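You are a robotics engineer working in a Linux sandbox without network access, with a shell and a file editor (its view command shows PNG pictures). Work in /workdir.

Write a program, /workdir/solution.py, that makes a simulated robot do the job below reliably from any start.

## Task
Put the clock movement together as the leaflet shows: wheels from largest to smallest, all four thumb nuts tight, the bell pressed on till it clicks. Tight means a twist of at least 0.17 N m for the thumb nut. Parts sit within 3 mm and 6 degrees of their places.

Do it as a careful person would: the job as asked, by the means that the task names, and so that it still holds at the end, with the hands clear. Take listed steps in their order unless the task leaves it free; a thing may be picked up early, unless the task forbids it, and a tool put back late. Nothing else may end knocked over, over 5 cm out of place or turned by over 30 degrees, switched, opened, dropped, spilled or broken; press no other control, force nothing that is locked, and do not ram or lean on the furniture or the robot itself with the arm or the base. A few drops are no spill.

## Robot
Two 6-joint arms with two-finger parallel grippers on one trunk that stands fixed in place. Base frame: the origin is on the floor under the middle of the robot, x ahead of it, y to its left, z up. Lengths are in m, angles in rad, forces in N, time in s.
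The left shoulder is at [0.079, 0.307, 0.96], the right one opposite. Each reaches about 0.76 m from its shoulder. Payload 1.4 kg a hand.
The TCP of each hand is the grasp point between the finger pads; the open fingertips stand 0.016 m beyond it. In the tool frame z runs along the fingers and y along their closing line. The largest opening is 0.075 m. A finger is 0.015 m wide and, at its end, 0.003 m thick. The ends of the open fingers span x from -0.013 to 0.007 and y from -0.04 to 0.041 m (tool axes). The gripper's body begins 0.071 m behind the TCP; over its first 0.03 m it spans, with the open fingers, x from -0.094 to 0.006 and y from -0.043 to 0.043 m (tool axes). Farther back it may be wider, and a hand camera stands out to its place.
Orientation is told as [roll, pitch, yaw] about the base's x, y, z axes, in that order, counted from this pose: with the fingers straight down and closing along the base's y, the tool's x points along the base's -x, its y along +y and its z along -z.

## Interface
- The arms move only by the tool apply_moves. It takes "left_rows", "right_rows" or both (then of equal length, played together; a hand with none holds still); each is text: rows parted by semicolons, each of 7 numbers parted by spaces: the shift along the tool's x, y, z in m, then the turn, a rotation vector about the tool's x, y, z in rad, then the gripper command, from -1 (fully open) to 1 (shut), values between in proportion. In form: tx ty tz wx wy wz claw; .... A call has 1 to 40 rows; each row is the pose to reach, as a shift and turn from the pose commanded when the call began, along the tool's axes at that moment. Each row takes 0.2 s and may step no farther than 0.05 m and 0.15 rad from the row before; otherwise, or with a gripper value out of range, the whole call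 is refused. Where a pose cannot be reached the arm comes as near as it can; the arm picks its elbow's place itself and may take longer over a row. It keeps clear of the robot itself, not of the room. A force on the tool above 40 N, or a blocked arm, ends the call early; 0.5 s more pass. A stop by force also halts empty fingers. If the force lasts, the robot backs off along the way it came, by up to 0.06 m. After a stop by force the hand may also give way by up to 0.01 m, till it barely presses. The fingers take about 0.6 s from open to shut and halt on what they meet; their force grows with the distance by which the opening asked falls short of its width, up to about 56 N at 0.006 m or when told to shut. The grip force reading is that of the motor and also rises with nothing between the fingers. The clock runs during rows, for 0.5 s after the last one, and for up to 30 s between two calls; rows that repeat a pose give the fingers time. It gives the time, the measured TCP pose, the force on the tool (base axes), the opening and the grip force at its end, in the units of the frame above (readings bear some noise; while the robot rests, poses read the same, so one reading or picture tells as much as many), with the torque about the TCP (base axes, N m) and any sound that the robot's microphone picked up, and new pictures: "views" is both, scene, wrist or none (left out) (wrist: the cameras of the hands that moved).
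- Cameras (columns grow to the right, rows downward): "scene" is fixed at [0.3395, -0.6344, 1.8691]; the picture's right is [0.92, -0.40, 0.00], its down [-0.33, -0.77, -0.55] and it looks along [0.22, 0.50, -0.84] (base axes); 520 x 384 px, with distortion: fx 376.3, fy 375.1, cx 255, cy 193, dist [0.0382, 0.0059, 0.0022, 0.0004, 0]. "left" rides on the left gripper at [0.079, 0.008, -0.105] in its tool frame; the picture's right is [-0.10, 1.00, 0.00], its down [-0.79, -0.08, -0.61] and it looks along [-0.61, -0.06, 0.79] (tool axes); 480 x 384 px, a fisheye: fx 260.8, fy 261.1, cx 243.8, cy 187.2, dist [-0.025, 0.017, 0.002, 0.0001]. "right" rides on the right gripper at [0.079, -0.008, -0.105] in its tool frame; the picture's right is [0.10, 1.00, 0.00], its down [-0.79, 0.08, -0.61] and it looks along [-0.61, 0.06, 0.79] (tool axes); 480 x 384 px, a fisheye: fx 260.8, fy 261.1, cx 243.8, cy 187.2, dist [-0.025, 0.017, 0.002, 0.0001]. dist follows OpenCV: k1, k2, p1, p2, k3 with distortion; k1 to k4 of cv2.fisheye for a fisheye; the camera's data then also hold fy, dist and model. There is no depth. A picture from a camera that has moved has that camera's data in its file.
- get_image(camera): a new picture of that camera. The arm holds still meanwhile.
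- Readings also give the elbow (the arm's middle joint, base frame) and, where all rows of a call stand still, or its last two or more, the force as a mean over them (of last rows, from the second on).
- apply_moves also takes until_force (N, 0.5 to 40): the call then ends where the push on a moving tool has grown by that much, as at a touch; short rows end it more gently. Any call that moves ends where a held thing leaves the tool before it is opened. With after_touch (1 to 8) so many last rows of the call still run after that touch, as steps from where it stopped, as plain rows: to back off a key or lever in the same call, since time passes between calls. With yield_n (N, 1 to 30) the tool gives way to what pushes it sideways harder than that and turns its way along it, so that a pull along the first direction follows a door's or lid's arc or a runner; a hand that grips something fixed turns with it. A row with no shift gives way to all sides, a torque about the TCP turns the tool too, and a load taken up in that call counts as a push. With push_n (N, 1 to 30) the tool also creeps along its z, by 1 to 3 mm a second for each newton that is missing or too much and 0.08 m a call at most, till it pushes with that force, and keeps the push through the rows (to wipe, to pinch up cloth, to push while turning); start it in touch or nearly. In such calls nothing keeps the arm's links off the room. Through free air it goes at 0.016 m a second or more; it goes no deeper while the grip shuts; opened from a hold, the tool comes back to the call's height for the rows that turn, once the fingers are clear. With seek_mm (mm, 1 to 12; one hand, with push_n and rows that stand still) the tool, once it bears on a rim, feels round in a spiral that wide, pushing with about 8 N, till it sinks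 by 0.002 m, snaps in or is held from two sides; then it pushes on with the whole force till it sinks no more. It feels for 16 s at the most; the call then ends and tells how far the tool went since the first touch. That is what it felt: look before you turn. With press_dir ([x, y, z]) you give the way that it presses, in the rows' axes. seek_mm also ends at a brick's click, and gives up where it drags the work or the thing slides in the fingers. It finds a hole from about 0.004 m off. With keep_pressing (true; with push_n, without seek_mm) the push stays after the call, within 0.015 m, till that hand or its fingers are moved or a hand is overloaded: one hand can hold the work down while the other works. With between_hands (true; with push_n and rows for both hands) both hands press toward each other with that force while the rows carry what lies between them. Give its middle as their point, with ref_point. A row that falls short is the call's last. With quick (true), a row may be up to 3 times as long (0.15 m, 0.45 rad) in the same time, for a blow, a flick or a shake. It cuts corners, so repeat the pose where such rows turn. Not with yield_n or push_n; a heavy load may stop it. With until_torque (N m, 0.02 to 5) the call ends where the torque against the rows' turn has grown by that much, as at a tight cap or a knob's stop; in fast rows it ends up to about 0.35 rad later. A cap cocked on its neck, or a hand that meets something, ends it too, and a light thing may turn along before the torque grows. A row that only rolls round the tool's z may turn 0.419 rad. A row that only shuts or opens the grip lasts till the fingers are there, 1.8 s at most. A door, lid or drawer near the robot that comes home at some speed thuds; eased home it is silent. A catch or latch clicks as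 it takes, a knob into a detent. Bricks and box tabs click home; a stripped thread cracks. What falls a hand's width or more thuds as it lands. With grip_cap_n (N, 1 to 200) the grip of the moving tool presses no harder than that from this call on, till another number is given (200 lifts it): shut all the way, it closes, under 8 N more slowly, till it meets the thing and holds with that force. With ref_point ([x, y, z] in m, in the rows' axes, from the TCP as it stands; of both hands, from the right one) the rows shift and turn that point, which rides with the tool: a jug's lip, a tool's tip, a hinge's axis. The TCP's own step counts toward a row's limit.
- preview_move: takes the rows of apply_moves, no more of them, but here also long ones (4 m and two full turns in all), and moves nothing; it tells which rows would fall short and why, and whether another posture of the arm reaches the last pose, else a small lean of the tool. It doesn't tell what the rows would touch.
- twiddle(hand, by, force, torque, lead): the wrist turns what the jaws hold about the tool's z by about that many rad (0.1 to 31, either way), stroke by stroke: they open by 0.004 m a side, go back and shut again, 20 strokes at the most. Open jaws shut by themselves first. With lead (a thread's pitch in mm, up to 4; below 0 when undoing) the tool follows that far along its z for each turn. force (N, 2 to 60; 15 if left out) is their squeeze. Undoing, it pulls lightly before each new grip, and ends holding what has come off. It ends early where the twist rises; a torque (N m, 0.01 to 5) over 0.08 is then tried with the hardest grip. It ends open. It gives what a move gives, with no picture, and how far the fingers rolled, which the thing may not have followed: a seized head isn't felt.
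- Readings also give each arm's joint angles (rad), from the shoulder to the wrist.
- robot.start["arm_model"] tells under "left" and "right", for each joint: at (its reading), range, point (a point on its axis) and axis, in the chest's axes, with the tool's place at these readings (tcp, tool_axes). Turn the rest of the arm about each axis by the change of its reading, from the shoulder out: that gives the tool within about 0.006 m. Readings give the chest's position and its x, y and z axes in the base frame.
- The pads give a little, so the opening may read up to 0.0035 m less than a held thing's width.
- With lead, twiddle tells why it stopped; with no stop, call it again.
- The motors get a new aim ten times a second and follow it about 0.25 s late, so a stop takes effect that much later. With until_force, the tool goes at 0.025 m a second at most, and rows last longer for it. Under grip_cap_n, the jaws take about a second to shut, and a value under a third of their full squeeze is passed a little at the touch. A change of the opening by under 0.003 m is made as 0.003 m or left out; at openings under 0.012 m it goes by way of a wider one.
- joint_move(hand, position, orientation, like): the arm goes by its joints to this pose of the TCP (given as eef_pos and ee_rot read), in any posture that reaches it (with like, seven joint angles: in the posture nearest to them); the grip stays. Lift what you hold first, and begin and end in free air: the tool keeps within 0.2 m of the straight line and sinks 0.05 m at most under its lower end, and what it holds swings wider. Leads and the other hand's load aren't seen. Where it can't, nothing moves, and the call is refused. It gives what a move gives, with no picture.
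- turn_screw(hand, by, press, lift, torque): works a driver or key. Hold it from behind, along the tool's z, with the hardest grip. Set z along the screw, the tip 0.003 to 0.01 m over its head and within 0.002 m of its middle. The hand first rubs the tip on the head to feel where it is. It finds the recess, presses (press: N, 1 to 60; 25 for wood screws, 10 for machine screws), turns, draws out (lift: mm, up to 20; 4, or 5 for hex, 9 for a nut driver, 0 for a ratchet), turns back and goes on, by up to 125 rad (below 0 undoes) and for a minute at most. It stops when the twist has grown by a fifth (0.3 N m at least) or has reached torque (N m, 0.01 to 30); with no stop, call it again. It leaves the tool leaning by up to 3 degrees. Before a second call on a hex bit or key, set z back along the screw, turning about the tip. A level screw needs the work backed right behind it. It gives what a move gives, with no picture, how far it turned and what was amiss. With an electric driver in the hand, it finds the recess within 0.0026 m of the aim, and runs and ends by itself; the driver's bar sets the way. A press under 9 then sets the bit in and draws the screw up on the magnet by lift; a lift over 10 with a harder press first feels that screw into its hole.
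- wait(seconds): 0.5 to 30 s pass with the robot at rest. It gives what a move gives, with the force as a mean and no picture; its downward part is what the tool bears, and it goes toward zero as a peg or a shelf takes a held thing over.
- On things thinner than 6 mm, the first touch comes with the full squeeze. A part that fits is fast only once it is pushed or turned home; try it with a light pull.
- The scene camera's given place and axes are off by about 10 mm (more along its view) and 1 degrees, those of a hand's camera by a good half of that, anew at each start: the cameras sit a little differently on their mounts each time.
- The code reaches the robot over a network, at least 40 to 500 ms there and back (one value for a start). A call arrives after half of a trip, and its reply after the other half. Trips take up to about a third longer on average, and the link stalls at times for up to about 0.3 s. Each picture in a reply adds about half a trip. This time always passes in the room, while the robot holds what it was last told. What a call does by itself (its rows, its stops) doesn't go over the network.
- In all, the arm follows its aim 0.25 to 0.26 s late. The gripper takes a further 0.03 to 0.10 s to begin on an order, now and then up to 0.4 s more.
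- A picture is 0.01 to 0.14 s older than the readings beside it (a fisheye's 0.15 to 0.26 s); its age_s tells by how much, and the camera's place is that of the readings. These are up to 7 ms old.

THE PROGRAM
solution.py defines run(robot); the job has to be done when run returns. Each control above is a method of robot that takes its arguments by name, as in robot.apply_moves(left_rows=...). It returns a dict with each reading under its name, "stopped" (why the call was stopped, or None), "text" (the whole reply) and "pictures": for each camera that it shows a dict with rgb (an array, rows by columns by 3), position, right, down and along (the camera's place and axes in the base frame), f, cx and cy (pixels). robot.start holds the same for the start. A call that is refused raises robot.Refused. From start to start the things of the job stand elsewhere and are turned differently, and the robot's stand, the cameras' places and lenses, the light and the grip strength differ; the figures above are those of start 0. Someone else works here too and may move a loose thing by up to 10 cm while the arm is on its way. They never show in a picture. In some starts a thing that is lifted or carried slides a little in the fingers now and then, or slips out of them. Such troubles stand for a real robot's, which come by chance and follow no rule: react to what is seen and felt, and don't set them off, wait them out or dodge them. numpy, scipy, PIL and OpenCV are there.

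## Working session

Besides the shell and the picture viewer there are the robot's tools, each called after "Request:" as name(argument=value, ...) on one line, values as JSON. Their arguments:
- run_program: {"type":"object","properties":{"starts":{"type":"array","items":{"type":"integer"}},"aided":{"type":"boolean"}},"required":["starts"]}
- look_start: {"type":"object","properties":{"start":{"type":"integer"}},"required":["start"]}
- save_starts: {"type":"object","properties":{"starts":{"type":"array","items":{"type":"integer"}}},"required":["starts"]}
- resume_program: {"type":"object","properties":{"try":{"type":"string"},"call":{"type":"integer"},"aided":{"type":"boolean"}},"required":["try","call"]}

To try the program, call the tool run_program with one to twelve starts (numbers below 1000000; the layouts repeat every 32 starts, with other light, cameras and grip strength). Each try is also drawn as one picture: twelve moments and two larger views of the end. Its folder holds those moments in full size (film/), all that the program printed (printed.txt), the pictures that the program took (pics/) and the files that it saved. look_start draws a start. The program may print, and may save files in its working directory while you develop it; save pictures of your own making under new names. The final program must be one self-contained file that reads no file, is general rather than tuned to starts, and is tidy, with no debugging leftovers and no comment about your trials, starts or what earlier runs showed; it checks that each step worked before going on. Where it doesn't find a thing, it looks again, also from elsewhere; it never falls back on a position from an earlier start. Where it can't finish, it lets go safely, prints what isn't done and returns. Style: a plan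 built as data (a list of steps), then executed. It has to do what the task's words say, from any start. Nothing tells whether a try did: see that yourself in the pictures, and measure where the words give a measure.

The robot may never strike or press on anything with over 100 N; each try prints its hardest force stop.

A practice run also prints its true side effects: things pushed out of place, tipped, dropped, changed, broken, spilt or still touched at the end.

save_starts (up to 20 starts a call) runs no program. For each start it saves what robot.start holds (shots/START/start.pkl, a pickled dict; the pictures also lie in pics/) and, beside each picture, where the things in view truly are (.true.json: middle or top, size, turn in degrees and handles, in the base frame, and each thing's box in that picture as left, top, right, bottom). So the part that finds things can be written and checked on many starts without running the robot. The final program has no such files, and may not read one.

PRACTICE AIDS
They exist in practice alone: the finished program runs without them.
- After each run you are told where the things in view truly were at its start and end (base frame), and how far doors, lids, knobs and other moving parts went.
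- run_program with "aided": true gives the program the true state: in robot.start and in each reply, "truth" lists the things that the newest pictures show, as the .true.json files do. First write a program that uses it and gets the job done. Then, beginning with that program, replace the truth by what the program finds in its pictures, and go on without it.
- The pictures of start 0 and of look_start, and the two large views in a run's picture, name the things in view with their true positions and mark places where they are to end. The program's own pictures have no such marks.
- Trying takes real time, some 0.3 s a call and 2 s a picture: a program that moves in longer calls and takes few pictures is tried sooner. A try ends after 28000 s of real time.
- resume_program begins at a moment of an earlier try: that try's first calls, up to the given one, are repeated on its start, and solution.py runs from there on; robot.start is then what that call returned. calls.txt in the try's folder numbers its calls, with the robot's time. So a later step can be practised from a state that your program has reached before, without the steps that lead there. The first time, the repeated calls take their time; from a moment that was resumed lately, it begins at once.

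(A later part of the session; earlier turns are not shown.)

```bash
cd /workdir; cat src/55_find.py src/60_bench.py src/65_stance.py
```

```text
# ---------------------------------------------------------------- finding the things

class Finder:
    """The things on the bench, and how they are found in pictures."""

    def __init__(self):
        self.belief, self.things = Filter(), []
        self.chest, self.tray, self.rest = self.add('chest', CHEST), self.add('board', TRAY), self.add('plate rest', REST)
        self.plate, self.front = self.add('back plate', BACK_PLATE), self.add('front plate', FRONT_PLATE, 14, 13)
        names = 'spring barrel', 'large wheel', 'middle wheel', 'small wheel'
        self.wheels = [self.add(*wheel, 2 * HUB_RADIUS) for wheel in zip(names, WHEELS, (25.5, 28, 31, 35))]
        self.pillars = [self.add('pillar', PILLAR, 31, 16) for _ in STUDS]
        self.nuts = [self.add('thumb nut', NUT, 10.5, 2 * NUT_RADIUS) for _ in STUDS]
        self.bell = self.add('bell', BELL, 25, 14)
        for thing, at in zip(self.wheels + self.pillars, WHEEL_PEGS + PILLAR_PEGS):
            thing.put(self.tray, pose(np.array([*at, BAIZE]) * MM), spread(1.2, 0.5, 0.3, 0.01))

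    def add(self, *details):
        self.things.append(Thing(self.belief, *details))
        return self.things[-1]

    def evidence(self, thing, looks, most=3):
        """Fits the thing in the pictures that show it best, and sums up by how much they speak for it."""
        ranks, total = [], 0
        for look in looks:
            with look:
                shown = look.shown(thing)
                ranks.append(shown / look.distance(thing) * (shown > 2 * thing.shape.share))
        for rank, look in sorted(zip(ranks, looks), key=lambda pair: -pair[0])[:most]:
            with look:
                if rank > 0 and (look.see(thing) or thing in look.fits):
                    fit = look.fits[thing]
                    total += min(fit.score - thing.shape.needs, fit.good)
            if total < -0.15:
                break
        return total

    def settle_on(self, thing, guesses, sigma, looks):
        """Of the guessed poses keeps the one that the pictures bear out best, if any. What the thing bears has a say."""
        least = 0.3 if thing is self.rest else 0.12
        start, results = self.belief.state(), []
        for guess in guesses:
            thing.put(None, guess, sigma)
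            total = self.evidence(thing, looks)
            if total > least:
                total += sum(max(0, self.evidence(other, looks, 1)) for other in self.things if other.bearer is thing)
            results.append((total, self.belief.state()))
            self.belief.restore(start)
        best, state = max(results + [(least, start)], key=lambda result: result[0])
        self.belief.restore(state)
        thing.found = best > least
        return thing.found

    def could_stand(self, thing, at):
        """Whether the pose is before the chest and outside the other things."""
        if self.chest.known and not 0.01 < -carried(inverse(self.chest.pose), at[:3, 3])[0] < 0.4:
            return False
        body = np.array([at[:3, 3] + UP * z for z in (0.012, 0.02)])
        aside = (thing, self.chest, self.rest, self.front if thing is self.rest else self.tray)
        return all(other.shape.distance(carried(inverse(other.pose), body)).min() > 0.008 for other in self.things
                   if other.known and other not in aside)

    def spots(self, thing, looks):
        """Poses on the bench at which something like the thing shows, the likeliest first."""
        found = []
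        for look in looks:
            with look:
                camera = look.limb.camera
                middle = (camera[:3, 3] + unit(camera[:3, 2] * [1, 1, 0]) * 0.12) * [1, 1, 0] + UP * BENCH
                found += look.picture.scan(camera, thing.shape, middle, 0.24, 14 if thing.shape.round else 2)
        spots = []
        for _, at in sorted(found, key=lambda pair: -pair[0]):
            if self.could_stand(thing, at) and all(np.linalg.norm(at[:3, 3] - other[:3, 3]) > 0.02 for other in spots):
                spots.append(at)
        return spots

    def find_chest(self, looks):
        guesses = [upright(x, y, BENCH) for x in np.arange(0.55, 0.87, 0.05) for y in (-0.15, -0.09, -0.03)]
        return self.settle_on(self.chest, guesses, spread(15, 1, 0.1, 1), looks)

    def find(self, thing, looks):
        """Looks for a thing that stands on the bench."""
        thing.found = False
        guesses = self.spots(thing, looks)[:8 if thing.shape.round else 4]
        if thing.bearer is self.tray and self.tray.known:
            guesses.append(thing.pose)
        sigma = spread(4, 0.5, 0.3, 0.01) if thing.shape.round else spread(10, 0.5, 0.2, 4)
        if thing in (self.plate, self.tray):
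            guesses += [guess @ upright(0, 0, 0, math.pi) for guess in guesses]
        if thing is self.front:
            guesses, sigma = [shifted(guess, UP * REST_HEIGHT * MM / 2) for guess in guesses], spread(10, 5, 3, 4)
        return self.settle_on(thing, guesses, sigma, looks)

    @staticmethod
    def compare(things, looks):
        for look in looks:
            with look:
                for thing in things:
                    look.see(thing)

    def take_stock(self, looks):
        """Gives up the places of the loose things that these pictures speak against, and looks for all that is missing."""
        large, small = [self.tray, self.front, self.plate, self.rest], [self.bell] + self.nuts + self.wheels + self.pillars
        for group in (large, small):
            loose = [thing for thing in group if thing.bearer in (None, self.tray)]
            for thing in loose:
                if thing.known and thing is not self.rest and self.evidence(thing, looks) < 0:
                    thing.found = False
            for thing in loose:
                if not thing.found:
                    self.find(thing, looks)
            if group is large:
                self.compare([self.chest] + loose, looks)
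        if not self.rest.found and self.front.known and self.front.bearer is None and self.front.place[2] > BENCH + 0.005:
            self.rest.put(None, upright(*self.front.place[:2], BENCH, math.pi / 2), spread(8, 0.1, 0.1, 8))


# ---------------------------------------------------------------- getting about over the bench, and looking

TRAVEL = 0.93
WIDE_OPEN = 0.075


class Bench(Finder):
    def __init__(self, robot):
        super().__init__()
        self.robot, self.missed = robot, []
        self.left, self.right = self.arms = [Arm(robot, self.belief, side) for side in SHOULDER]

    @staticmethod
    def arm_points(arm, tool, opening):
        """Points on the hand and on the motor that stands out from the wrist."""
        joints = joints_for(arm.side, tool)[0]
        motor = carried(tool, -LINKS[5]) + spin(UP * joints[0]) @ spin((0, joints[1:4].sum(), 0)) @ [-0.036, 0, 0]
        return np.vstack([carried(tool, hand_points(round(opening, 3))), motor + [[0.045, 0, 0], [0.032, 0.032, 0], [0.032, -0.032, 0]]])

    def clearance(self, arm, tool, opening, but=()):
        """How far a hand in this pose keeps from the things, and (with some allowance) from the bench and the chest."""
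        points = self.arm_points(arm, tool, opening)
        gaps = [points[:, 2].min() - BENCH + 0.003]
        for thing in self.things:
            if thing.known and thing not in but and not isinstance(thing.bearer, Arm):
                near = points[points[:, 2] < BENCH + 0.13] if thing is not self.chest else points
                if len(near):
                    gaps.append(thing.shape.distance(carried(inverse(thing.pose), near)).min() - 0.006 * (thing is self.chest))
        return min(gaps)

    def off_the_chest(self, arm, tool):
        """The pose, drawn back so far that the arm and its load pass the knobs."""
        points = self.arm_points(arm, tool, WIDE_OPEN)
        if arm.held:
            points = np.vstack([points, carried(tool @ arm.held.local.value, arm.held.shape.points)])
        depth = carried(inverse(self.chest.pose), points)[:, 0].max() + Drawers.KNOB_LENGTH * MM + 0.02 if self.chest.known else 0
        return shifted(tool, [-max(0, depth), 0, 0])

    def route(self, arm, tool, height=TRAVEL):
        """Aims that go up to a height, across, and down to the pose; the other arm is sent out of the way first."""
        for other in self.arms:
            if other is not arm and not other.parked:
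                self.park(other)
        return self.way(arm, tool, height)

    def way(self, arm, tool, height):
        first, last = (arm.joints_at(arm.raised(end, height)) for end in (arm.aimed, tool))
        across = [arm.raised(arm.pose_at(joints), height) for joints in [first] + arm.sweep(first, last, 0.03)]
        return arm.through([self.off_the_chest(arm, via) for via in across] + [tool], 0.04)

    def park(self, arm):
        side = np.sign(SHOULDER[arm.side][1])
        arm.move(self.way(arm, hand_pose((0.25, 0.45 * side, 0.98), 0.6 * side, 0.1), TRAVEL + 0.02))
        arm.parked = True

    def vantage(self, arm, spot, height, turn):
        """The most upright pose at this height from which the hand's camera has a clear view of the spot."""
        for tilt in np.arange(4, 46, 2) * DEG:
            tool = hand_pose(UP * height, arm.heading_to(spot) + turn, tilt)
            camera = tool @ arm.mount.value
            sight = camera[:3, :3] @ [0, -0.25, 1]
            tool = shifted(tool, spot - camera[:3, 3] - sight * (spot[2] - camera[2, 3]) / sight[2])
            if arm.room(tool) > 0.08 and np.allclose(self.off_the_chest(arm, tool), tool):
                return tool
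        return None

    def glance(self, arm):
        if arm.side not in arm.reply.get('pictures', {}):
            arm.reply['pictures'] = self.robot.get_image(camera=arm.side)['pictures']
        return Look(arm, self.things)

    def view(self, arm, spot, height=TRAVEL, turn=0.0):
        """Goes to look at the spot; gives the picture in a list, which is empty where there is no vantage."""
        tool = self.vantage(arm, spot, height, turn)
        if tool is None:
            return []
        if not arm.held:
            arm.set_opening(WIDE_OPEN)
        aims = self.route(arm, tool, min(height, TRAVEL))
        arm.move(aims + aims[-1:] * 2, True)
        return [self.glance(arm)]

    def calibrate(self):
        """Sets each arm's aim and finds its camera's place on the hand."""
        for arm in self.arms:
            arm.sync()
            if not any(arm.fit_mount(self.robot.get_image(camera=arm.side)['pictures'][arm.side]) for _ in range(3)):
                print(f'The {arm.side} fingers are hard to make out; going by the given place of that camera.')

    def survey_chest(self):
        looks = []
        for heading in (0.25, 0.0, 0.5):
            for arm in self.arms:
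                way = -heading * np.sign(SHOULDER[arm.side][1])
                place = SHOULDER[arm.side] + [0.25 * math.cos(way), 0.25 * math.sin(way), 0.02]
                aims = self.way(arm, hand_pose(place, way, 25 * DEG), TRAVEL)
                arm.move(aims + aims[-1:] * 2, True)
                looks.append(self.glance(arm))
            if self.find_chest(looks):
                return looks
        raise Trouble('the chest of drawers was not found')

    def sweep_views(self, turn):
        """Pictures of the whole bench, each taken by the nearer hand."""
        looks = []
        for arm, ys in ((self.left, np.arange(0.4, -0.01, -0.1)), (self.right, np.arange(0.05, -0.56, -0.1))):
            for k, y in enumerate(ys):
                depth = (0.1, 0.22)[(k + (turn != 0)) % 2]
                looks += self.view(arm, np.array([self.chest.place[0] - depth, y, BENCH]), TRAVEL, turn)
        return looks

    def search(self, wanted, looks):
        """Adds pictures of the whole bench, from one side after another, till these things are found."""
        for turn in (0, 0.4, -0.4):
            looks = looks + self.sweep_views(turn)
            self.take_stock(looks)
            if all(thing.known for thing in wanted):
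                return
        raise Trouble('not found: ' + ', '.join(thing.name for thing in wanted if not thing.known))

    def survey(self):
        self.calibrate()
        self.search([thing for thing in self.things if thing is not self.rest], self.survey_chest())

    def look_for(self, thing):
        """Looks round about the place where the thing was and, if that fails, everywhere."""
        spot = thing.place * [1, 1, 0] + UP * BENCH
        arms = sorted(self.arms, key=lambda arm: arm.distance_to(spot) + 0.2 * bool(arm.held))
        looks = []
        for arm in arms:
            if not looks:
                for turn, across in ((0, 0), (0.4, 0.06), (-0.4, -0.06)):
                    looks += self.view(arm, spot + [0, across, 0], TRAVEL, turn)
        self.take_stock(looks)
        if thing.bearer is self.plate and self.plate.known and self.evidence(thing, looks) < 0:
            thing.lose()
            self.take_stock(looks)
        if not thing.known:
            self.search([thing], looks)


# ---------------------------------------------------------------- choosing how to take a thing

@dataclass(eq=False)
class Fitting:
    """A thing, its seat on the back plate, and how far the pin that it goes over stands above that seat."""
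    thing: Thing
    seat: np.ndarray
    top: float


@dataclass
class Stance:
    """The hand's tilt, and its headings where it takes a thing and where it gives it up."""
    cost: float = math.inf
    arm: Arm = None
    tilt: float = 0.0
    take: float = 0.0
    give: float = 0.0


TILTS = np.arange(8, 51, 3) * DEG
TURNS = np.arange(-90, 91, 10) * DEG
WIDER_TO_TAKE, WIDER_TO_LEAVE = 0.02, 0.009
RELAY_COST = 3.0
BENCH_DEPTH = 0.35


def tilt_cost(tilt):
    return 0.15 * tilt / DEG + 0.02 * np.maximum(0, tilt / DEG - 25) ** 2


def cheapest(stances):
    return min([Stance(), *stances], key=lambda stance: stance.cost)


class Chooser(Bench):
    def awkwardness(self, arm, thing, place, heading, tilt, wider, rise):
        """How crowded and how twisted a pinch of the thing at this place is; infinite where it can't be done."""
        tool = pinching(place + UP * thing.pinch, heading, tilt)
        if min(arm.room(tool), arm.room(shifted(tool, UP * rise))) < 0.07:
            return math.inf
        gap = self.clearance(arm, tool, thing.width + wider, [thing]) / MM
        return math.inf if gap < 1 else max(0, 7 - gap) + 1.5 * abs(wrapped(heading - arm.heading_to(place)))

    def giving(self, arm, thing, goal, top, tilt, headings=None):
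        headings = arm.heading_to(goal[:3, 3]) + TURNS if headings is None else headings
        return min((self.awkwardness(arm, thing, goal[:3, 3], heading, tilt, WIDER_TO_LEAVE, top + 0.016), heading)
                   for heading in headings)

    def stance(self, arm, thing, start, goal, top, care=1.0):
        """The best way for this arm to carry the thing from one pose to another; the hand's tilt can't change on the way."""
        found = []
        for tilt in TILTS:
            if tilt_cost(tilt) * care > cheapest(found).cost:
                break
            takes = sorted((self.awkwardness(arm, thing, start[:3, 3], heading, tilt, WIDER_TO_TAKE, 0.036), heading)
                           for heading in arm.heading_to(start[:3, 3]) + TURNS)
            for cost, take in takes[:1] if thing.shape.round else takes:
                if cost < math.inf:
                    bearing, turn = arm.heading_to(goal[:3, 3]), yaw_of(goal) - yaw_of(start)
                    headings = None if thing.shape.round else [bearing + wrapped(take + turn - bearing, math.pi)]
                    more, give = self.giving(arm, thing, goal, top, tilt, headings)
                    found.append(Stance(cost + more + tilt_cost(tilt) * care, arm, tilt, take, give))
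        return cheapest(found)

    def free_room(self, points, but, overhang=0.0):
        """How far these spots on the bench lie from the things, from the chest's knobs and from the bench's front edge."""
        depth = -carried(inverse(self.chest.pose), points)[..., 0]
        gaps = [BENCH_DEPTH + overhang - depth, depth - Drawers.KNOB_LENGTH * MM]
        for thing in self.things:
            if thing.known and thing.bearer is None and thing not in (self.chest, *but):
                local = carried(inverse(upright(*thing.place, yaw_of(thing.pose))), points)
                gaps += [solid.beside(local) for solid in thing.shape.solids]
        return np.min(gaps, 0)

    def free_poses(self, thing):
        """Poses in which the thing can be stood on the bench."""
        ys = [other.place[1] for other in self.things if other.known and other is not self.chest]
        yaws = [0.0] if thing.shape.round else np.arange(0, 180, 22.5) * DEG
        poses = [upright(x, y, BENCH, yaw) for x in self.chest.place[0] - np.arange(0.1, BENCH_DEPTH, 0.015)
                 for y in np.arange(min(ys), max(ys), 0.015) for yaw in yaws]
        gaps = self.free_room(np.array([carried(at, thing.shape.points[::3]) for at in poses]), [thing]).min(1)
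        return [(at, gap) for at, gap in zip(poses, gaps) if gap > 0.014]

    def relay(self, thing, goal, top):
        """The best way over a stop on the bench, where the thing is taken anew with another tilt or by the other hand."""
        best, free = (math.inf, None, None), self.free_poses(thing)
        for first in self.arms:
            for second in self.arms:
                def promise(option):
                    place = option[0][:3, 3]
                    return (max(first.distance_to(place), first.distance_to(thing.place))
                            + 2 * max(second.distance_to(place), second.distance_to(goal[:3, 3]) - 0.03) - min(option[1], 0.04))

                for stop, _ in sorted(free, key=promise)[:9:2]:
                    there = self.stance(first, thing, thing.pose, stop, 0, 0.25)
                    if there.cost + RELAY_COST < best[0]:
                        cost = there.cost + RELAY_COST + self.stance(second, thing, stop, goal, top).cost
                        best = min(best, (cost, there, stop), key=lambda option: option[0])
        return best
```

```bash
cd /workdir; cat src/70_handle.py src/75_slide.py
```

```text
# ---------------------------------------------------------------- picking up, and putting over a pin

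FEELING_ROUND = np.array([(0, 0), (0, 0), (1.8, 0), (-1.8, 0), (0, 1.5), (0, -1.5), (3.5, 0), (-3.5, 0)]) * MM


class Handler(Chooser):
    def look(self, arm, target=None, doubt=None, anew=False):
        """Updates what is known from a picture of this hand: the large things first, for they tell best how the hand stands."""
        look = self.glance(arm)
        for thing in sorted(self.things, key=lambda thing: (thing.shape.round, thing is not target, -look.shown(thing))):
            if thing is arm.held:
                look.see_held(thing, anew)
            elif thing is target and doubt is not None:
                look.see(thing, doubt)
            elif thing is not self.chest and not isinstance(thing.bearer, Arm):
                look.see(thing, None if thing.shape.round or thing.bearer else thing.doubt(6, 0.1, 0.1, 3))
        return look

    def watch(self, arm, thing, within):
        """Looks, and makes sure that the thing is still there, within so many mm."""
        for doubt in within, 2 * within:
            look = self.look(arm, thing, thing.doubt(doubt, 0.2, 0.1, doubt / 2))
            if look.saw(thing) or thing not in look.fits:
                return
            arm.pause(1, True)
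        self.missed.append(thing)
        raise Trouble(f'the {thing.name} is not where it was')

    def study(self, arm):
        """Views of the back plate from three sides tell how this arm's readings are off."""
        for turn in () if arm.studied else (0.6, -0.6, 0):
            if self.view(arm, self.plate.place + UP * 0.04, TRAVEL + 0.02, turn):
                self.look(arm, self.plate)
        arm.studied = True

    def approach(self, arm, thing, tool):
        """Goes to the travelling height over the pose, and looks whether it is safe to go down."""
        aims = self.route(arm, arm.raised(tool, TRAVEL))
        arm.move(aims + aims[-1:] * 2, True)
        self.watch(arm, thing, 6)

    def straddle(self, arm, thing, spot, heading, tilt, heights):
        """Brings the open fingertips down round a spot of the thing."""
        self.approach(arm, thing, pinching(carried(thing.pose, spot) + UP * heights[0], heading, tilt))
        for up in heights:
            arm.settle(arm.line(pinching(carried(thing.pose, spot) + UP * up, heading, tilt)))
            self.watch(arm, thing, 3)
        self.centre(arm, thing, spot, heading, tilt)

    def centre(self, arm, thing, spot, heading, tilt):
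        for _ in range(4):
            arm.settle(arm.line(pinching(carried(thing.pose, spot), heading, tilt)))
            self.watch(arm, thing, 2)
            miss = arm.pinch - carried(thing.pose, spot)
            if np.linalg.norm(miss[:2]) < 1.6 * MM and abs(miss[2]) < 2 * MM:
                return
        if np.linalg.norm(miss) > 4 * MM:
            raise Trouble(f'the fingers did not get round the {thing.name}')

    @staticmethod
    def take_over(arm, thing):
        """From now on the hand bears the thing, which the pads have squared up between them."""
        local = inverse(arm.pose) @ thing.pose
        axis = unit(local[:3, 2] * [1, 0, 1])
        across = unit(local[:3, 0] - axis * (local[:3, 0] @ axis))
        foot = carried(local, UP * thing.pinch) * [1, 0, 1] - axis * thing.pinch
        thing.put(arm, pose(foot, np.c_[across, np.cross(axis, across), axis]), thing.doubt(0.5, 0.5, 0.7, 1))
        arm.held = thing

    def pick(self, thing, stance):
        arm = stance.arm
        self.study(arm)
        arm.set_opening(thing.width + WIDER_TO_TAKE)
        self.straddle(arm, thing, UP * thing.pinch, stance.take, stance.tilt, (0.035, 0.016 - thing.pinch / 4))
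        arm.shut(True)
        if abs(arm.opening + 0.0015 - thing.width) > 0.003:
            raise Trouble(f'the fingers did not close on the {thing.name} as they should')
        self.take_over(arm, thing)
        self.look(arm, anew=True)
        arm.lift(0.036)
        arm.lift(0.014, True)
        self.check_hold(arm)
        self.look(arm, anew=True)

    @staticmethod
    def check_hold(arm):
        if arm.opening < arm.held.width / 2:
            raise Trouble(f'the {arm.held.name} has slipped out of the fingers')

    @staticmethod
    def holding(arm, goal, heading):
        """The tool pose that has the held thing upright at the goal."""
        local = arm.held.local.value
        tool = hand_pose((0, 0, 0), heading, math.atan2(-local[0, 2], -local[2, 2]))
        tool = pose(axes=spin(np.cross((tool @ local)[:3, 2], UP))) @ tool
        if not arm.held.shape.round:
            tool = upright(0, 0, 0, wrapped(yaw_of(goal) - yaw_of(tool @ local), math.pi)) @ tool
        return shifted(tool, goal[:3, 3] - (tool @ local)[:3, 3])

    @staticmethod
    def nodded(arm, joints, level):
        """The joint angles after a nod that takes the held thing's foot to this level."""
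        for _ in range(3):
            foot = (arm.pose_at(joints) @ arm.held.local.value)[:3, 3]
            joints = joints + np.eye(6)[1] * (foot[2] - level) / (arm.distance_to(foot) - LINKS[0, 0])
        return joints

    def miss(self, arm, joints, goal):
        """By how much a nod from these joint angles would miss the goal: along x and y, and by the turn at the corners."""
        at = arm.pose_at(self.nodded(arm, joints, goal[2, 3])) @ arm.held.local.value
        turn = 0 if arm.held.shape.round else wrapped(yaw_of(at) - yaw_of(goal), math.pi)
        return np.r_[at[:2, 3] - goal[:2, 3], turn * np.hypot(*STUDS[0]) * MM]

    def hover(self, arm, goal, heading, height):
        return arm.pose_at(self.nodded(arm, arm.joints_at(self.holding(arm, goal, heading)), goal[2, 3] + height))

    def take_aim(self, arm, goal, heading):
        """Holds the thing over a goal (a function, as each picture tells more of it) so that a nod will take it there."""
        for _ in range(4):
            arm.settle(arm.line(self.hover(arm, goal(), heading, 0.01)))
            self.watch(arm, self.plate, 3)
            if np.linalg.norm(self.miss(arm, arm.joints, goal())) < 3 * MM and arm.held.place[2] > goal()[2, 3] + 4 * MM:
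                break
        for _ in range(2):
            if np.linalg.norm(self.miss(arm, arm.joints, goal())) < 0.6 * MM:
                break
            for _ in range(4):
                miss = self.miss(arm, arm.joints, goal())
                if np.linalg.norm(miss) < 0.5 * MM:
                    break
                slopes = np.array([self.miss(arm, arm.joints + step, goal()) - miss for step in np.eye(6)[3:] * 1e-3]).T / 1e-3
                damping = np.diag([1e-5, 1e-5, 1e-2 if arm.held.shape.round else 1e-5])
                arm.trim(np.r_[0, 0, 0, -np.linalg.solve(slopes.T @ slopes + damping, slopes.T @ miss).clip(-0.06, 0.06)])
            self.watch(arm, self.plate, 2)

    def sink(self, arm, level, depth):
        """Nods down to a level and on, till the held thing is so deep below it or bears on something."""
        free, still = arm.force[2], 0
        arm.nod(self.nodded(arm, arm.joints, level - MM)[1] - arm.joints[1] + 0.008)
        for _ in range(10):
            height = arm.held.place[2]
            if height < level - depth or still >= 3 or arm.force[2] - free > 6:
                break
            arm.nod(0.006)
            still = still + 1 if arm.held.place[2] > height - 0.7 * MM else 0

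    def off_seat(self, fitting):
        """Where the thing's foot is, counted from its seat."""
        return carried(inverse(self.plate.pose @ fitting.seat), fitting.thing.place)

    def put_over(self, arm, fitting, heading):
        """Gets the held thing's hole over the top of its pin; where it bears on the pin, tries a little to the side."""
        def goal():
            return shifted(self.plate.pose @ fitting.seat, spin(UP * heading) @ [*aside, fitting.top])

        aside = FEELING_ROUND[0]
        self.approach(arm, self.plate, self.hover(arm, goal(), heading, 0.018))
        self.check_hold(arm)
        arm.settle(arm.line(self.hover(arm, goal(), heading, 0.018)))
        self.watch(arm, self.plate, 3)
        for aside in FEELING_ROUND:
            self.take_aim(arm, goal, heading)
            above = arm.aim - np.eye(6)[1] * 0.015
            self.sink(arm, goal()[2, 3], 5 * MM)
            self.look(arm, self.plate)
            off = self.off_seat(fitting)
            if off[2] < fitting.top - 3 * MM and np.linalg.norm(off[:2]) < 5 * MM:
                return
            arm.move(arm.sweep(arm.aim, above))
        raise Trouble(f'the {fitting.thing.name} did not go over its pin')

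    def lower(self, arm, fitting, heading):
        """Slides the held thing down its pin."""
        for beyond in 0.004, 0.008, 0.012, 0.016:
            aims = arm.line(self.holding(arm, shifted(self.plate.pose @ fitting.seat, -UP * beyond), heading), 0.004)
            arm.move(aims + aims[-1:])
            if self.off_seat(fitting)[2] < 1.5 * MM:
                break
        self.look(arm, self.plate)
        if self.off_seat(fitting)[2] > 6 * MM:
            raise Trouble(f'the {fitting.thing.name} is stuck on its pin')

    def hand_over(self, arm, seat):
        """From now on the back plate bears the held thing."""
        thing, arm.held = arm.held, None
        turn = 0 if thing.shape.round else round((yaw_of(thing.pose) - yaw_of(self.plate.pose)) / math.pi) * math.pi
        thing.put(self.plate, seat @ upright(0, 0, 0, turn), thing.doubt(0.5, 1, 0.5, 0.5))
        self.belief.loosen(self.plate.local, spread(0.5, 0, 0, 0.3))

    @staticmethod
    def withdraw(arm, opening):
        arm.relax()
        arm.open(opening)
        arm.sag = np.zeros(6)
        arm.lift(0.055, True)

    def set_down(self, arm, goal, heading):
        thing = arm.held
        arm.move(self.route(arm, arm.raised(self.hover(arm, goal, heading, 0.02), TRAVEL)))
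        for height in 0.025, 0.01:
            arm.settle(arm.line(self.hover(arm, goal, heading, height)))
            self.look(arm)
        self.sink(arm, BENCH, 0.015)
        arm.held = None
        thing.put(None, upright(*thing.place[:2], BENCH, yaw_of(thing.pose)), thing.doubt(2, 0.3, 0.1, 2))
        self.withdraw(arm, thing.width + WIDER_TO_LEAVE)
        self.look(arm, thing, thing.doubt(4, 0.1, 0.1, 3))

    def put_away(self, arm):
        """Stands the held thing on the nearest free spot of the bench."""
        thing, local = arm.held, arm.held.local.value
        for goal, _ in sorted(self.free_poses(thing), key=lambda option: np.linalg.norm(option[0][:2, 3] - thing.place[:2]) - 2 * min(option[1], 0.04))[:200]:
            cost, heading = self.giving(arm, thing, goal, 0, math.atan2(-local[0, 2], -local[2, 2]), self.headings_for(arm, goal))
            if cost < math.inf:
                return self.set_down(arm, goal, heading)
        raise Trouble(f'there is no free spot for the {thing.name}')

    def headings_for(self, arm, goal):
        """The headings at which the hand may hold its load at the goal; None for all."""
        if arm.held.shape.round:
            return None
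        bearing = arm.heading_to(goal[:3, 3])
        return [bearing + wrapped(arm.heading + yaw_of(goal) - yaw_of(arm.held.pose) - bearing, math.pi)]

    def fetch(self, fitting):
        """Gets the thing into a hand that can take it to its seat; gives that arm and its heading there."""
        thing, goal = fitting.thing, self.plate.pose @ fitting.seat
        if isinstance(thing.bearer, Arm):
            arm, local = thing.bearer, thing.local.value
            cost, heading = self.giving(arm, thing, goal, fitting.top, math.atan2(-local[0, 2], -local[2, 2]), self.headings_for(arm, goal))
            if cost < math.inf:
                return arm, heading
            self.put_away(arm)

        def direct():
            return cheapest(self.stance(arm, thing, thing.pose, goal, fitting.top) for arm in self.arms)

        stance = direct()
        if stance.cost > 2 * RELAY_COST:
            cost, there, stop = self.relay(thing, goal, fitting.top)
            if cost < stance.cost:
                self.pick(thing, there)
                self.set_down(there.arm, stop, there.give)
                stance = direct()
        if stance.arm is None:
            raise Trouble(f'no hand can take the {thing.name} to its place')
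        self.pick(thing, stance)
        return stance.arm, stance.give


# ---------------------------------------------------------------- sliding the back plate within reach

STRIDE = 0.014
STUD_PINCH, STUD_OPENING = 0.046, 0.022
GYRATION = 0.055
BASE = oblong(84, 62, 0, ANY)[0].points[::2] * MM


def laid_out(states, points):
    """Where these points of the back plate lie for each state (x, y, yaw), as complex numbers."""
    return (states[:, 0] + 1j * states[:, 1])[:, None] + np.exp(1j * states[:, 2:]) * (np.asarray(points)[:, :2] @ [1, 1j])


def trailed(states, spot, pull):
    """The states after a pull at a spot, about which the plate is free to swing."""
    lever = spot - (states[:, 0] + 1j * states[:, 1])
    turn = (lever.conj() * pull).imag / (GYRATION ** 2 + abs(lever) ** 2)
    middle = spot + pull - lever * np.exp(1j * turn)
    return np.c_[middle.real, middle.imag, states[:, 2] + turn]


def reach_cost(distance):
    """About what the tilt costs that a hand needs at this distance from its shoulder."""
    return tilt_cost(np.interp(distance, (0.49, 0.545, 0.585, 0.62, 0.65, 0.9), (8, 20, 30, 40, 50, 150)) * DEG)


class Slider(Handler):
    def plate_state(self):
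        return np.array([[*self.plate.place[:2], yaw_of(self.plate.pose)]])

    def strain(self, states, fittings):
        """How hard the work would be with the back plate in each of these states."""
        seats, total = laid_out(states, [fitting.seat[:3, 3] for fitting in fittings]), 0
        for fitting, seat in zip(fittings, seats.T):
            turned, ways = fitting.thing.shape is NUT, []
            for arm in self.arms:
                there = reach_cost(abs(seat - complex(*SHOULDER[arm.side][:2])) + 0.02 * turned)
                ways.append(there * (1 + turned) + (reach_cost(arm.distance_to(fitting.thing.place)) - there).clip(0, 1.5 * RELAY_COST))
            total = total + np.minimum(*ways)
        return total

    def plan_slide(self, fittings, price):
        """A beam search over short pulls at the studs, behind which the plate trails. The price is that of starting at each stud.
        Gives the first pulls, as long as they are at one stud: that stud and the spots to which it goes."""
        corner = np.array([self.chest.place[0] - 0.5, -0.7, 0])
        grid = np.dstack([*np.meshgrid(np.arange(200), np.arange(460), indexing='ij'), np.zeros((200, 460))]) * 0.003 + corner
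        room, studs = self.free_room(grid, [self.plate], 0.01), np.array(STUDS) * MM

        def gaps(states):
            cells = (laid_out(states, BASE) - complex(*corner[:2])) / 0.003
            return room[cells.real.round().astype(int).clip(0, 199), cells.imag.round().astype(int).clip(0, 459)]

        states = self.plate_state()
        best, margin = (self.strain(states, fittings)[0], ()), np.minimum(0.008, gaps(states)[0] - 0.002)
        costs, paths = np.zeros(1), [()]
        for _ in range(22):
            parent, stud, veer = (part.ravel() for part in np.meshgrid(range(len(states)), range(4), np.linspace(-1.2, 1.2, 7)))
            spot = laid_out(states, studs)[parent, stud]
            lever = spot - laid_out(states, [(0, 0)])[parent, 0]
            pull = STRIDE * lever / abs(lever) * np.exp(1j * veer)
            last = np.array([path[-1][0] if path else -1 for path in paths])[parent]
            states = trailed(states[parent], spot, pull)
            costs = costs[parent] + 0.12 + np.where(last < 0, np.array(price)[stud], 2.0 * (last != stud))
            within = np.min([abs(spot + pull - complex(*place[:2])) for place in SHOULDER.values()], 0) < 0.615
            totals = np.where(within & (gaps(states) >= margin).all(1), costs + self.strain(states, fittings), math.inf)
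            order = np.argsort(totals)[:np.isfinite(totals).sum()]
            cells = np.c_[states / [0.008, 0.008, 0.12], stud][order].round()
            keep = order[np.sort(np.unique(cells, axis=0, return_index=True)[1])][:600]
            if not len(keep):
                break
            paths = [paths[parent[k]] + ((stud[k], spot[k] + pull[k]),) for k in keep]
            states, costs = states[keep], costs[keep]
            best = min(best, (totals[keep[0]], paths[0]), key=lambda option: option[0])
        self.debug = best  #DEV
        leg = list(takewhile(lambda pull: pull[0] == best[1][0][0], best[1]))
        return (leg[0][0], [np.array([spot.real, spot.imag, BENCH + STUD_PINCH]) for _, spot in leg]) if leg else (None, [])

    def stud_spot(self, stud):
        return np.array([*np.array(STUDS[stud]) * MM, STUD_PINCH])

    def stud_stance(self, stud):
        """How to pinch a stud low down, so that the plate doesn't tip when it is pulled."""
        spot, found = carried(self.plate.pose, self.stud_spot(stud)), []
        for arm in self.arms:
            for tilt in TILTS[3:]:
                for heading in arm.heading_to(spot) + TURNS[5:-5]:
                    tool = pinching(spot, heading, tilt)
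                    if min(arm.room(tool), arm.room(shifted(tool, UP * 0.045))) > 0.07:
                        gap = self.clearance(arm, tool, STUD_OPENING) / MM
                        if gap > 3:
                            cost = tilt_cost(tilt) + max(0, 7 - gap) + 1.5 * abs(heading - arm.heading_to(spot))
                            found.append(Stance(cost, arm, tilt, heading))
        return cheapest(found)

    def pull(self, stance, stud, spots):
        """Pulls the pinched stud from spot to spot, the aim leading by as much as the arm trails. Tells whether it got through."""
        arm = stance.arm
        for spot in spots:
            start = arm.pinch
            for part in 0.5, 1:
                tool = pinching(start + (spot - start) * [part, part, 1], stance.take, stance.tilt)
                if arm.room(tool) < 0.05 or self.clearance(arm, tool, STUD_OPENING, [self.plate]) < 0.002:
                    return False
                arm.move(arm.through([tool], 0.004) + [arm.aim_at(tool)], part == 1)
                arm.sag = arm.sag + 0.6 * (arm.aim - arm.joints - arm.sag)
            was = complex(*carried(self.plate.pose, self.stud_spot(stud))[:2])
            x, y, yaw = trailed(self.plate_state(), was, complex(*(arm.pinch - start)[:2]))[0]
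            self.plate.put(None, upright(x, y, BENCH, yaw), spread(2, 0.3, 0.1, 2))
            self.watch(arm, self.plate, 6)
        return True

    def slide_plate(self, fittings):
        """Pulls the back plate by its studs to where the hands work best, if that is worth the while."""
        for price in 6, 2, 2, 2, 3, 4, 5:
            stances = [self.stud_stance(stud) for stud in range(4)]
            stud, spots = self.plan_slide(fittings, [price + 0.2 * stance.cost for stance in stances])
            if not spots:
                return
            stance, arm = stances[stud], stances[stud].arm
            self.study(arm)
            arm.set_opening(STUD_OPENING)
            self.straddle(arm, self.plate, self.stud_spot(stud), stance.take, stance.tilt, (0.05, 0.025))
            arm.shut()
            if not 0.002 < arm.opening < 0.009:
                raise Trouble('the fingers missed the stud')
            for _ in range(12):
                chosen, spots = self.plan_slide(fittings, [2.5 * (other != stud) for other in range(4)])
                if chosen != stud or not self.pull(stance, stud, spots[:3]):
                    break
            arm.sag = np.zeros(6)
            self.withdraw(arm, STUD_OPENING)
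            self.watch(arm, self.plate, 4)
            self.left.studied = self.right.studied = False
```

```bash
cd /workdir; cat src/78_assemble.py src/80_plan.py; cat dev/xdev.py; cat dev/build.sh dev/mk.sh
```

```text
# ---------------------------------------------------------------- the steps of the job

PITCH = 1.0 * MM
MOST_TURNS = 9
TIGHT = 0.27
HARDEST_PRESS = 34


def longest_run(flags):
    """The first and the last index of the longest run of true flags."""
    runs = [[k for k, _ in run] for flag, run in groupby(enumerate(flags), lambda pair: pair[1]) if flag]
    run = max(runs, key=len, default=[0])
    return run[0], run[-1]


class Assembler(Slider):
    def far_ones_first(self, *groups):
        """Gives the first fittings of each group the far studs, to which parts on the near ones would bar the way, and the far parts."""
        def far(place):
            return -min(arm.distance_to(place) for arm in self.arms)

        for group in groups:
            things = sorted((fitting.thing for fitting in group), key=lambda thing: far(thing.place))
            seats = sorted((fitting.seat for fitting in group), key=lambda seat: -(self.plate.pose @ seat)[0, 3])
            for fitting, thing, seat in zip(group, things, seats):
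                fitting.thing, fitting.seat = thing, seat

    def seated(self, fitting):
        off = self.off_seat(fitting)
        return fitting.thing.bearer is self.plate and np.linalg.norm(off[:2]) < 3 * MM and off[2] < 3 * MM

    def mount(self, fitting):
        """Puts a thing over its pin and lets it down on its seat."""
        thing = fitting.thing
        if self.seated(fitting):
            return
        arm, heading = self.fetch(fitting)
        arm.sounds.clear()
        self.put_over(arm, fitting, heading)
        self.lower(arm, fitting, heading)
        self.hand_over(arm, fitting.seat)
        self.withdraw(arm, thing.width + WIDER_TO_LEAVE)
        if not self.look(arm, thing, thing.doubt(1, 5, 1, 1)).saw(thing) and thing.shape is NUT:
            self.watch(arm, thing, 2)
        if not self.seated(fitting):
            raise Trouble(f'the {thing.name} does not sit on its seat')

    def close_movement(self, fitting):
        """Mounts the front plate. From then on the plates and all between them are looked for as one thing."""
        self.mount(fitting)
        self.plate.shape = MOVEMENT
        self.things[:] = [thing for thing in self.things if thing not in (self.front, *self.wheels, *self.pillars)]

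    def turning_stance(self, nut):
        """The tilt and the headings between which a hand can turn the nut, clockwise from take to give."""
        found = []
        for arm in self.arms:
            headings = arm.heading_to(nut.place) + TURNS[2:-2]
            for tilt in TILTS:
                first, last = longest_run([self.awkwardness(arm, nut, nut.place, heading, tilt, WIDER_TO_LEAVE, 0.02) < math.inf
                                           for heading in headings])
                if last > first + 1:
                    found.append(Stance(tilt_cost(tilt) + 60 / (last - first), arm, tilt, headings[last], headings[first]))
        if not found:
            raise Trouble('no hand can turn the thumb nut')
        return cheapest(found)

    @staticmethod
    def round_nut(stance, nut, heading, up=0.0):
        return pinching(nut.place + UP * (nut.pinch + up), heading, stance.tilt)

    def arc(self, stance, nut, first, last, up=0.0):
        headings = np.linspace(first, last, int(abs(last - first) / 0.11) + 2)[1:]
        return stance.arm.through([self.round_nut(stance, nut, heading, up) for heading in headings])

    def take_nut(self, stance, nut, heading=None):
        """Grips the nut for a stroke: from above, or swinging back with open fingers from this heading."""
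        arm = stance.arm
        if heading is None:
            arm.set_opening(nut.width + 0.014)
            self.straddle(arm, nut, UP * nut.pinch, stance.take, stance.tilt, (0.018,))
        else:
            arm.open(nut.width + 0.012)
            arm.move(self.arc(stance, nut, heading, stance.take, 0.002))
            self.centre(arm, nut, UP * nut.pinch, stance.take, stance.tilt)
        arm.shut()
        if abs(arm.opening + 0.0025 - nut.width) > 0.003:
            raise Trouble('the fingers did not close on the thumb nut as they should')

    def follow_nut(self, nut, angle):
        """Lowers the nut in the mind by what a turn should have done."""
        fall = min(angle / (2 * math.pi) * PITCH, max(0, nut.local.value[2, 3] - FRONT_TOP * MM))
        nut.local.value = shifted(nut.local.value, -UP * fall)
        self.belief.loosen(nut.local, nut.doubt(0.05, 0.2, 0.01, 0))
        self.belief.loosen(self.plate.local, spread(0.2, 0, 0, 0.1))

    def leave_nut(self, arm, nut):
        arm.open(nut.width + 0.012)
        arm.lift(0.035)
        arm.sync()

    def run_down(self, stance, nut, most, idle):
        """Turns in quick strokes till the twist rises; notes the twist of the idle ones, and gives the angle turned."""
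        arm, turned, heading = stance.arm, 0, None
        while turned < most:
            self.take_nut(stance, nut, heading)
            start = arm.heading
            free = arm.send(self.arc(stance, nut, stance.take, stance.give), until_torque=0.15)
            turned += wrapped(start - arm.heading)
            self.follow_nut(nut, wrapped(start - arm.heading))
            if not free:
                break
            idle.append(arm.twist)
            heading = stance.give
        self.leave_nut(arm, nut)
        return turned

    def tighten(self, stance, nut, idle):
        """Turns in small steps. The nut is tight when a fresh grip comes up to the twist again with next to no turn."""
        arm, heading, firm = stance.arm, None, False
        for _ in range(6):
            self.take_nut(stance, nut, heading)
            start, twists = arm.heading, [0]
            for heading in np.arange(stance.take, stance.give, -0.05)[1:]:
                if not arm.send(arm.through([self.round_nut(stance, nut, heading)]) * 2):
                    break
                twists.append(arm.twist - idle)
                if min(twists[-2:]) > TIGHT - 0.04 and twists[-1] > TIGHT or np.median(twists[-9:]) < 0.04 < start - arm.heading - 0.5:
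                    break
            turned = wrapped(start - arm.heading)
            self.follow_nut(nut, turned)
            was_firm, firm = firm, max(twists[-2:]) > TIGHT - 0.04
            if was_firm and firm and turned < 0.35:
                self.leave_nut(arm, nut)
                return True
            if np.median(twists[-9:]) < 0.04 and not firm:
                break
            if not arm.synced:
                self.leave_nut(arm, nut)
                heading = None
        self.leave_nut(arm, nut)
        return False

    def screw_down(self, fitting):
        nut = fitting.thing
        self.mount(fitting)
        stance, left, idle = self.turning_stance(nut), MOST_TURNS * 2 * math.pi, []
        self.study(stance.arm)
        while left > 0:
            left -= self.run_down(stance, nut, left, idle) + 1
            if self.tighten(stance, nut, float(np.clip(np.median(idle), 0, 0.2)) if idle else 0.08):
                self.watch(stance.arm, nut, 2)
                if nut.local.value[2, 3] > (FRONT_TOP + 3) * MM:
                    raise Trouble('the thumb nut jams above the front plate')
                return
        raise Trouble('the thumb nut does not get tight')

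    def press_home(self, fitting):
        """Presses the bell down by its knob, harder and harder, till it clicks."""
        def clicked():
            return any(word in sound for arm in self.arms for sound in arm.sounds for word in ('snap', 'click'))

        bell = fitting.thing
        self.mount(fitting)
        if clicked():
            return
        stance = cheapest(self.stance(arm, bell, bell.pose, bell.pose, 0.01) for arm in self.arms)
        if stance.arm is None:
            raise Trouble('no hand can press the bell')
        arm = stance.arm
        arm.set_opening(bell.width + WIDER_TO_TAKE)
        self.straddle(arm, bell, UP * bell.pinch, stance.take, stance.tilt, (0.02,))
        arm.shut()
        rest = arm.joints + arm.sag
        for force in range(4, HARDEST_PRESS + 1, 2):
            aims = arm.sweep(arm.aim, rest + arm.bias(-UP * force), 0.01)
            if not arm.send(aims + aims[-1:]) or clicked():
                break
        self.withdraw(arm, bell.width + WIDER_TO_TAKE)
        if not clicked():
            raise Trouble('the bell has not clicked')

    def recover(self):
        """After trouble: frees the hands, takes them up, and looks for what was dropped or missed."""
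        for arm in self.arms:
            if arm.held and arm.opening < arm.held.width / 2:
                self.missed.append(arm.held)
                arm.held.lose()
                arm.held = None
            if not arm.parked:
                arm.aim, arm.sag = (arm.aim, np.zeros(6)) if arm.synced else (arm.joints, np.zeros(6))
                arm.send(arm.sweep(arm.aim, arm.joints, 0.01))
                if not arm.held:
                    arm.set_opening(max(arm.opening + 0.006 * (arm.claw > 0.9), 0.02))
                    arm.send([arm.aim] * 3)
                arm.send(arm.line(arm.raised(arm.pose, TRAVEL), 0.01))
                arm.sync()
        while self.missed:
            self.look_for(self.missed[-1])
            self.missed.pop()

    def stand_clear(self):
        for arm in self.arms:
            if arm.held:
                self.put_away(arm)
            if not arm.parked:
                self.park(arm)


# ---------------------------------------------------------------- the plan

ATTEMPTS = 6


@dataclass
class Step:
    words: str
    action: object
    details: tuple = ()


def fitting(thing, at, seat, top):
    return Fitting(thing, pose(np.array([*at, seat]) * MM), (top - seat) * MM)


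def make_plan(job):
    wheels = [fitting(wheel, at, PLATE_TOP, PIN_TOP) for wheel, at in zip(job.wheels, PINS)]
    pillars = [fitting(pillar, at, PLATE_TOP, STUD_TOP) for pillar, at in zip(job.pillars, STUDS)]
    front = fitting(job.front, (0, 0), FRONT_SEAT, STUD_TOP + 0.5)
    nuts = [fitting(nut, at, THREAD_START, STUD_TOP) for nut, at in zip(job.nuts, STUDS)]
    bell = fitting(job.bell, (0, 0), BELL_SEAT, BELL_SEAT + 10)
    return [
        Step('find the parts', job.survey),
        Step('bring the back plate within reach', job.slide_plate, ([*wheels, *pillars, front, *nuts, bell],)),
        Step('share out the pillars and the nuts', job.far_ones_first, (pillars, nuts)),
        *(Step(f'put the {wheel.thing.name} on its pin', job.mount, (wheel,)) for wheel in wheels),
        *(Step(f'put pillar {k} on its stud', job.mount, (pillar,)) for k, pillar in enumerate(pillars, 1)),
        Step('put the front plate on', job.close_movement, (front,)),
        *(Step(f'screw thumb nut {k} tight', job.screw_down, (nut,)) for k, nut in enumerate(nuts, 1)),
        Step('press the bell on', job.press_home, (bell,)),
        Step('take the hands clear', job.stand_clear),
    ]


def attempt(job, step, tries, troubled=False):
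    """Does a step; after trouble it puts things in order and tries again. Tells whether the step worked."""
    for _ in range(tries):
        try:
            if troubled:
                job.recover()
            step.action(*step.details)
            return True
        except (Trouble, job.robot.Refused) as trouble:
            print(f'Trouble with "{step.words}": {trouble}')
            troubled = True
    return False


def run(robot):
    job = Assembler(robot)
    plan = make_plan(job)
    for done, step in enumerate(plan):
        if not attempt(job, step, ATTEMPTS):
            job.missed.clear()
            attempt(job, plan[-1], 3, True)
            print('Not done: ' + '; '.join(step.words for step in plan[done:-1]))
            return
    print('The clock movement is put together.')
import pickle,time,traceback
np.set_printoptions(precision=1,suppress=True,linewidth=220)
LOGF=open('log.txt','w');G={}
def say(*a): print(*a,file=LOGF,flush=True)
NM={'back plate':'clock back plate','front plate':'clock front plate','bell':'copper bell','pillar':'blued pillar','board':'green baize board'}
class Log:
    def __init__(s,robot):
        s.r=robot;s.start=robot.start;s.Refused=robot.Refused;s.log=[('start',{},s.slim(robot.start))];s.T=robot.start.get('truth',[]);s.looks=[];s.states=[];s.t=0;s.P=None
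    def slim(s,o):
        o=dict(o);o.pop('text',None)
        if o.get('pictures'): o['pictures']={k:{a:b for a,b in v.items() if a!='rgb'} for k,v in o['pictures'].items()}
        return o
    def __getattr__(s,n):
        f=getattr(s.r,n)
        def g(**k):
            out=f(**k);s.log.append((n,k,s.slim(out)));s.t=out.get('time',s.t)
            if out.get('pictures'): s.T=out.get('truth',[])
            for t in s.T:
                if t['name']=='clock back plate': s.P=t
            if out.get('stopped') or out.get('heard'): say('  !!',len(s.log)-1,n,out.get('stopped'),out.get('heard'))
            return out
        return g
    def save(s): pickle.dump(s.log,open('log.pkl','wb'));pickle.dump((s.looks,s.states),open('looks.pkl','wb'))
def N(): return len(G['r'].log)-1
def true(th):
    L=[t for t in G['r'].T if t['name']==NM.get(th.name,th.name) and 'centre' in t]
    return min(L,key=lambda t:np.linalg.norm(th.place+UP*.01-t['centre'])) if L else None
def tr(th):
    t=true(th);P=G['r'].P
    if not t or not P or 'foot_top_z' not in t: return ''
    rel=spin(-UP*P['yaw']*DEG)@(np.array([*t['centre'][:2],t['foot_top_z'][0]])-[*P['centre'][:2],BENCH])/MM
    return 'true %s tilt %s yaw %s est %s'%(rel.round(),t['tilt'],t['yaw'],carried(inverse(G['job'].plate.pose),th.place)/MM)
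def short(t): return (t.name[0]+t.name.split()[-1][0]+t.name[6:7]).strip()
def hook(cls,name,before=None,after=None):
    raw=cls.__dict__[name];f=raw.__func__ if isinstance(raw,staticmethod) else raw
    def g(*a,**k):
        if before: before(*a,**k)
        out=f(*a,**k)
        if after: after(out,*a,**k)
        return out
    setattr(cls,name,staticmethod(g) if isinstance(raw,staticmethod) else g)
def S(s): return '%s t%.0f take%.0f give%.0f c%.1f'%(s.arm.side,s.tilt/DEG,s.take/DEG,s.give/DEG,s.cost)
def looked(lk,job,arm,*a,**k):
    say('    look',N(),arm.side[0],' '.join('%s:%.0f%s'%(short(t),f.score*100,'' if f.good else '-') for t,f in lk.fits.items()),'play',step_between(np.eye(4),arm.play.value)[:3]/MM,tr(arm.held) if arm.held else '')
    G['r'].looks.append(dict(n=N(),side=arm.side,mount=arm.mount.value,opening=arm.opening,camera=arm.camera,tool=arm.pose,held=job.things.index(arm.held) if arm.held else None,offsets=arm.offsets.value,closed=job.plate.shape is MOVEMENT,
        things=[(t.name,t.pose,t.known,(lk.fits[t].score,lk.fits[t].pose) if t in lk.fits else None) for t in job.things]))
hook(Handler,'look',after=looked)
hook(Handler,'pick',lambda j,th,s:say('  PICK',N(),th.name,S(s),th.place/MM),lambda o,j,th,s:say('  picked',N(),'open %.1f'%(s.arm.opening/MM),'pinch',carried(th.local.value,UP*th.pinch)/MM,tr(th)))
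hook(Handler,'centre',after=lambda o,j,arm,th,spot,*a:say('   centre',N(),(arm.pinch-carried(th.pose,spot))/MM))
hook(Handler,'take_aim',after=lambda o,j,arm,goal,h:say('   aim',N(),j.miss(arm,arm.joints,goal())/MM))
hook(Handler,'sink',after=lambda o,j,arm,level,depth:say('   SINK',N(),'%.1f'%((arm.held.place[2]-level)/MM),'F',arm.force))
hook(Handler,'put_over',after=lambda o,j,arm,f,h:say('  over',N(),j.off_seat(f)/MM,'seat',f.seat[:3,3]/MM,tr(f.thing)))
hook(Handler,'lower',after=lambda o,j,arm,f,h:say('  lowered',N(),j.off_seat(f)/MM,'F',arm.force,'open %.1f'%(arm.opening/MM),tr(f.thing)))
hook(Handler,'set_down',lambda j,arm,g,h:say('  SETDOWN',N(),g[:3,3]/MM))
hook(Assembler,'mount',after=lambda o,j,f:say('  MOUNTED',N(),j.off_seat(f)/MM,tr(f.thing)))
hook(Assembler,'run_down',lambda j,s,*a:say('  RUN',N(),S(s)),lambda o,j,s,nut,most,idle:say('  ran',N(),'%.2f turns'%(o/6.283),'idle',(np.array(idle)*100).round(),tr(nut)))
hook(Assembler,'follow_nut',lambda j,nut,a:say('   stroke',N(),'%.0f'%(a/DEG),'twists',(np.array(G.pop('tw',[]))*100).round(),'open',[round(x.opening/MM,1) for x in j.arms if not x.parked],tr(nut)))
hook(Assembler,'tighten',after=lambda o,j,s,nut,idle:say('  TIGHT' if o else '  loose',N(),'idle %.2f'%idle,tr(nut),G['r'].P and (G['r'].P['centre'],G['r'].P['yaw'])))
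hook(Slider,'plan_slide',after=lambda o,j,f,p:say('  slideplan',N(),np.array(p),'%.0f'%j.debug[0],''.join(str(x[0]) for x in j.debug[1]),j.plate_state()[0]/[MM,MM,DEG],G['r'].P and (G['r'].P['centre'],G['r'].P['yaw'])))
hook(Slider,'pull',after=lambda o,j,s,stud,spots:say('  pulled',N(),o,S(s),(s.arm.pinch-spots[-1])/MM,'F',s.arm.force,G['r'].P and G['r'].P['tilt']))
hook(Bench,'look_for',lambda j,th:say('  LOOKFOR',N(),th.name))
hook(Finder,'take_stock',after=lambda o,j,looks:say('  stock',N(),' '.join('%s%s'%(short(t),(t.place[:2]/MM).round().astype(int) if t.known else '?') for t in j.things if t.bearer is None)))
_tw=Arm.twist.fget
def _twist(a): v=_tw(a);G.setdefault('tw',[]).append(v);return v
Arm.twist=property(_twist)
_bias=Arm.bias
def _b(a,f): say('   press',N(),'%.0f'%-f[2],a.force,a.pinch/MM);return _bias(a,f)
Arm.bias=_b
def print(*a,**k):
    if k: return __import__('builtins').print(*a,**k)
    say('PRINT',N(),*a);__import__('builtins').print(*a)
ARM=('claw','parked','synced','aim','sag','sag_gain','studied','joints','opening')
def snapshot(job,plan):
    allt=G['all'];ix=lambda b:None if b is None else b.side if isinstance(b,Arm) else allt.index(b)
    return dict(n=N(),belief=job.belief.state(),things=[(ix(t.bearer),t.found) for t in allt],closed=job.plate.shape is MOVEMENT,arms=[{k:getattr(a,k) for k in ARM} for a in job.arms],fit=[(allt.index(f.thing),f.seat) for f in plan[1].details[0]])
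def restore(job,plan,st):
    allt=G['all'];job.belief.restore(st['belief'])
    for t,(b,f) in zip(allt,st['things']): t.bearer=None if b is None else getattr(job,b) if isinstance(b,str) else allt[b];t.found=f
    for a,d in zip(job.arms,st['arms']): a.__dict__.update(d)
    for f,(k,seat) in zip(plan[1].details[0],st['fit']): f.thing=allt[k];f.seat=seat
    if st['closed']: job.plate.shape=MOVEMENT;job.things[:]=[t for t in job.things if t not in (job.front,*job.wheels,*job.pillars)]
RESUME=None;SKIP=lambda step:False
_mp,_att,_run=make_plan,attempt,run
def make_plan(job):
    G['job']=job;G['all']=list(job.things);G['plan']=plan=_mp(job)
    if RESUME: restore(job,plan,RESUME[1]);return [s for s in plan[RESUME[0]:] if not SKIP(s)]
    return [s for s in plan if not SKIP(s)]
def attempt(job,step,*a):
    k=[id(s) for s in G['plan']].index(id(step));say('STEP',k,N(),'t%.0f'%G['r'].t,'real%.0f'%(time.time()-G['t0']),step.words);G['r'].states.append((k,snapshot(job,G['plan'])));out=_att(job,step,*a);G['r'].save();return out
def run(robot):
    G['r']=r=Log(robot);G['t0']=time.time()
    if RESUME:
        for h in SHOULDER:
            if h not in r.start.get('pictures',{}): r.start.setdefault('pictures',{})[h]=r.get_image(camera=h)['pictures'][h]
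    try: _run(r)
    except Exception: say('CRASH',traceback.format_exc());raise
    finally: r.save();say('END',N(),'t%.0f'%r.t,'real%.0f'%(time.time()-G['t0']))
#!/bin/bash
cd /workdir/src; cat [0-9]*.py > ../dev/core.py
#!/bin/bash
cd /workdir/dev; ./build.sh; cat core.py xdev.py "$@" > ../solution.py; cd ../tmp; python -m py_compile ../solution.py
```

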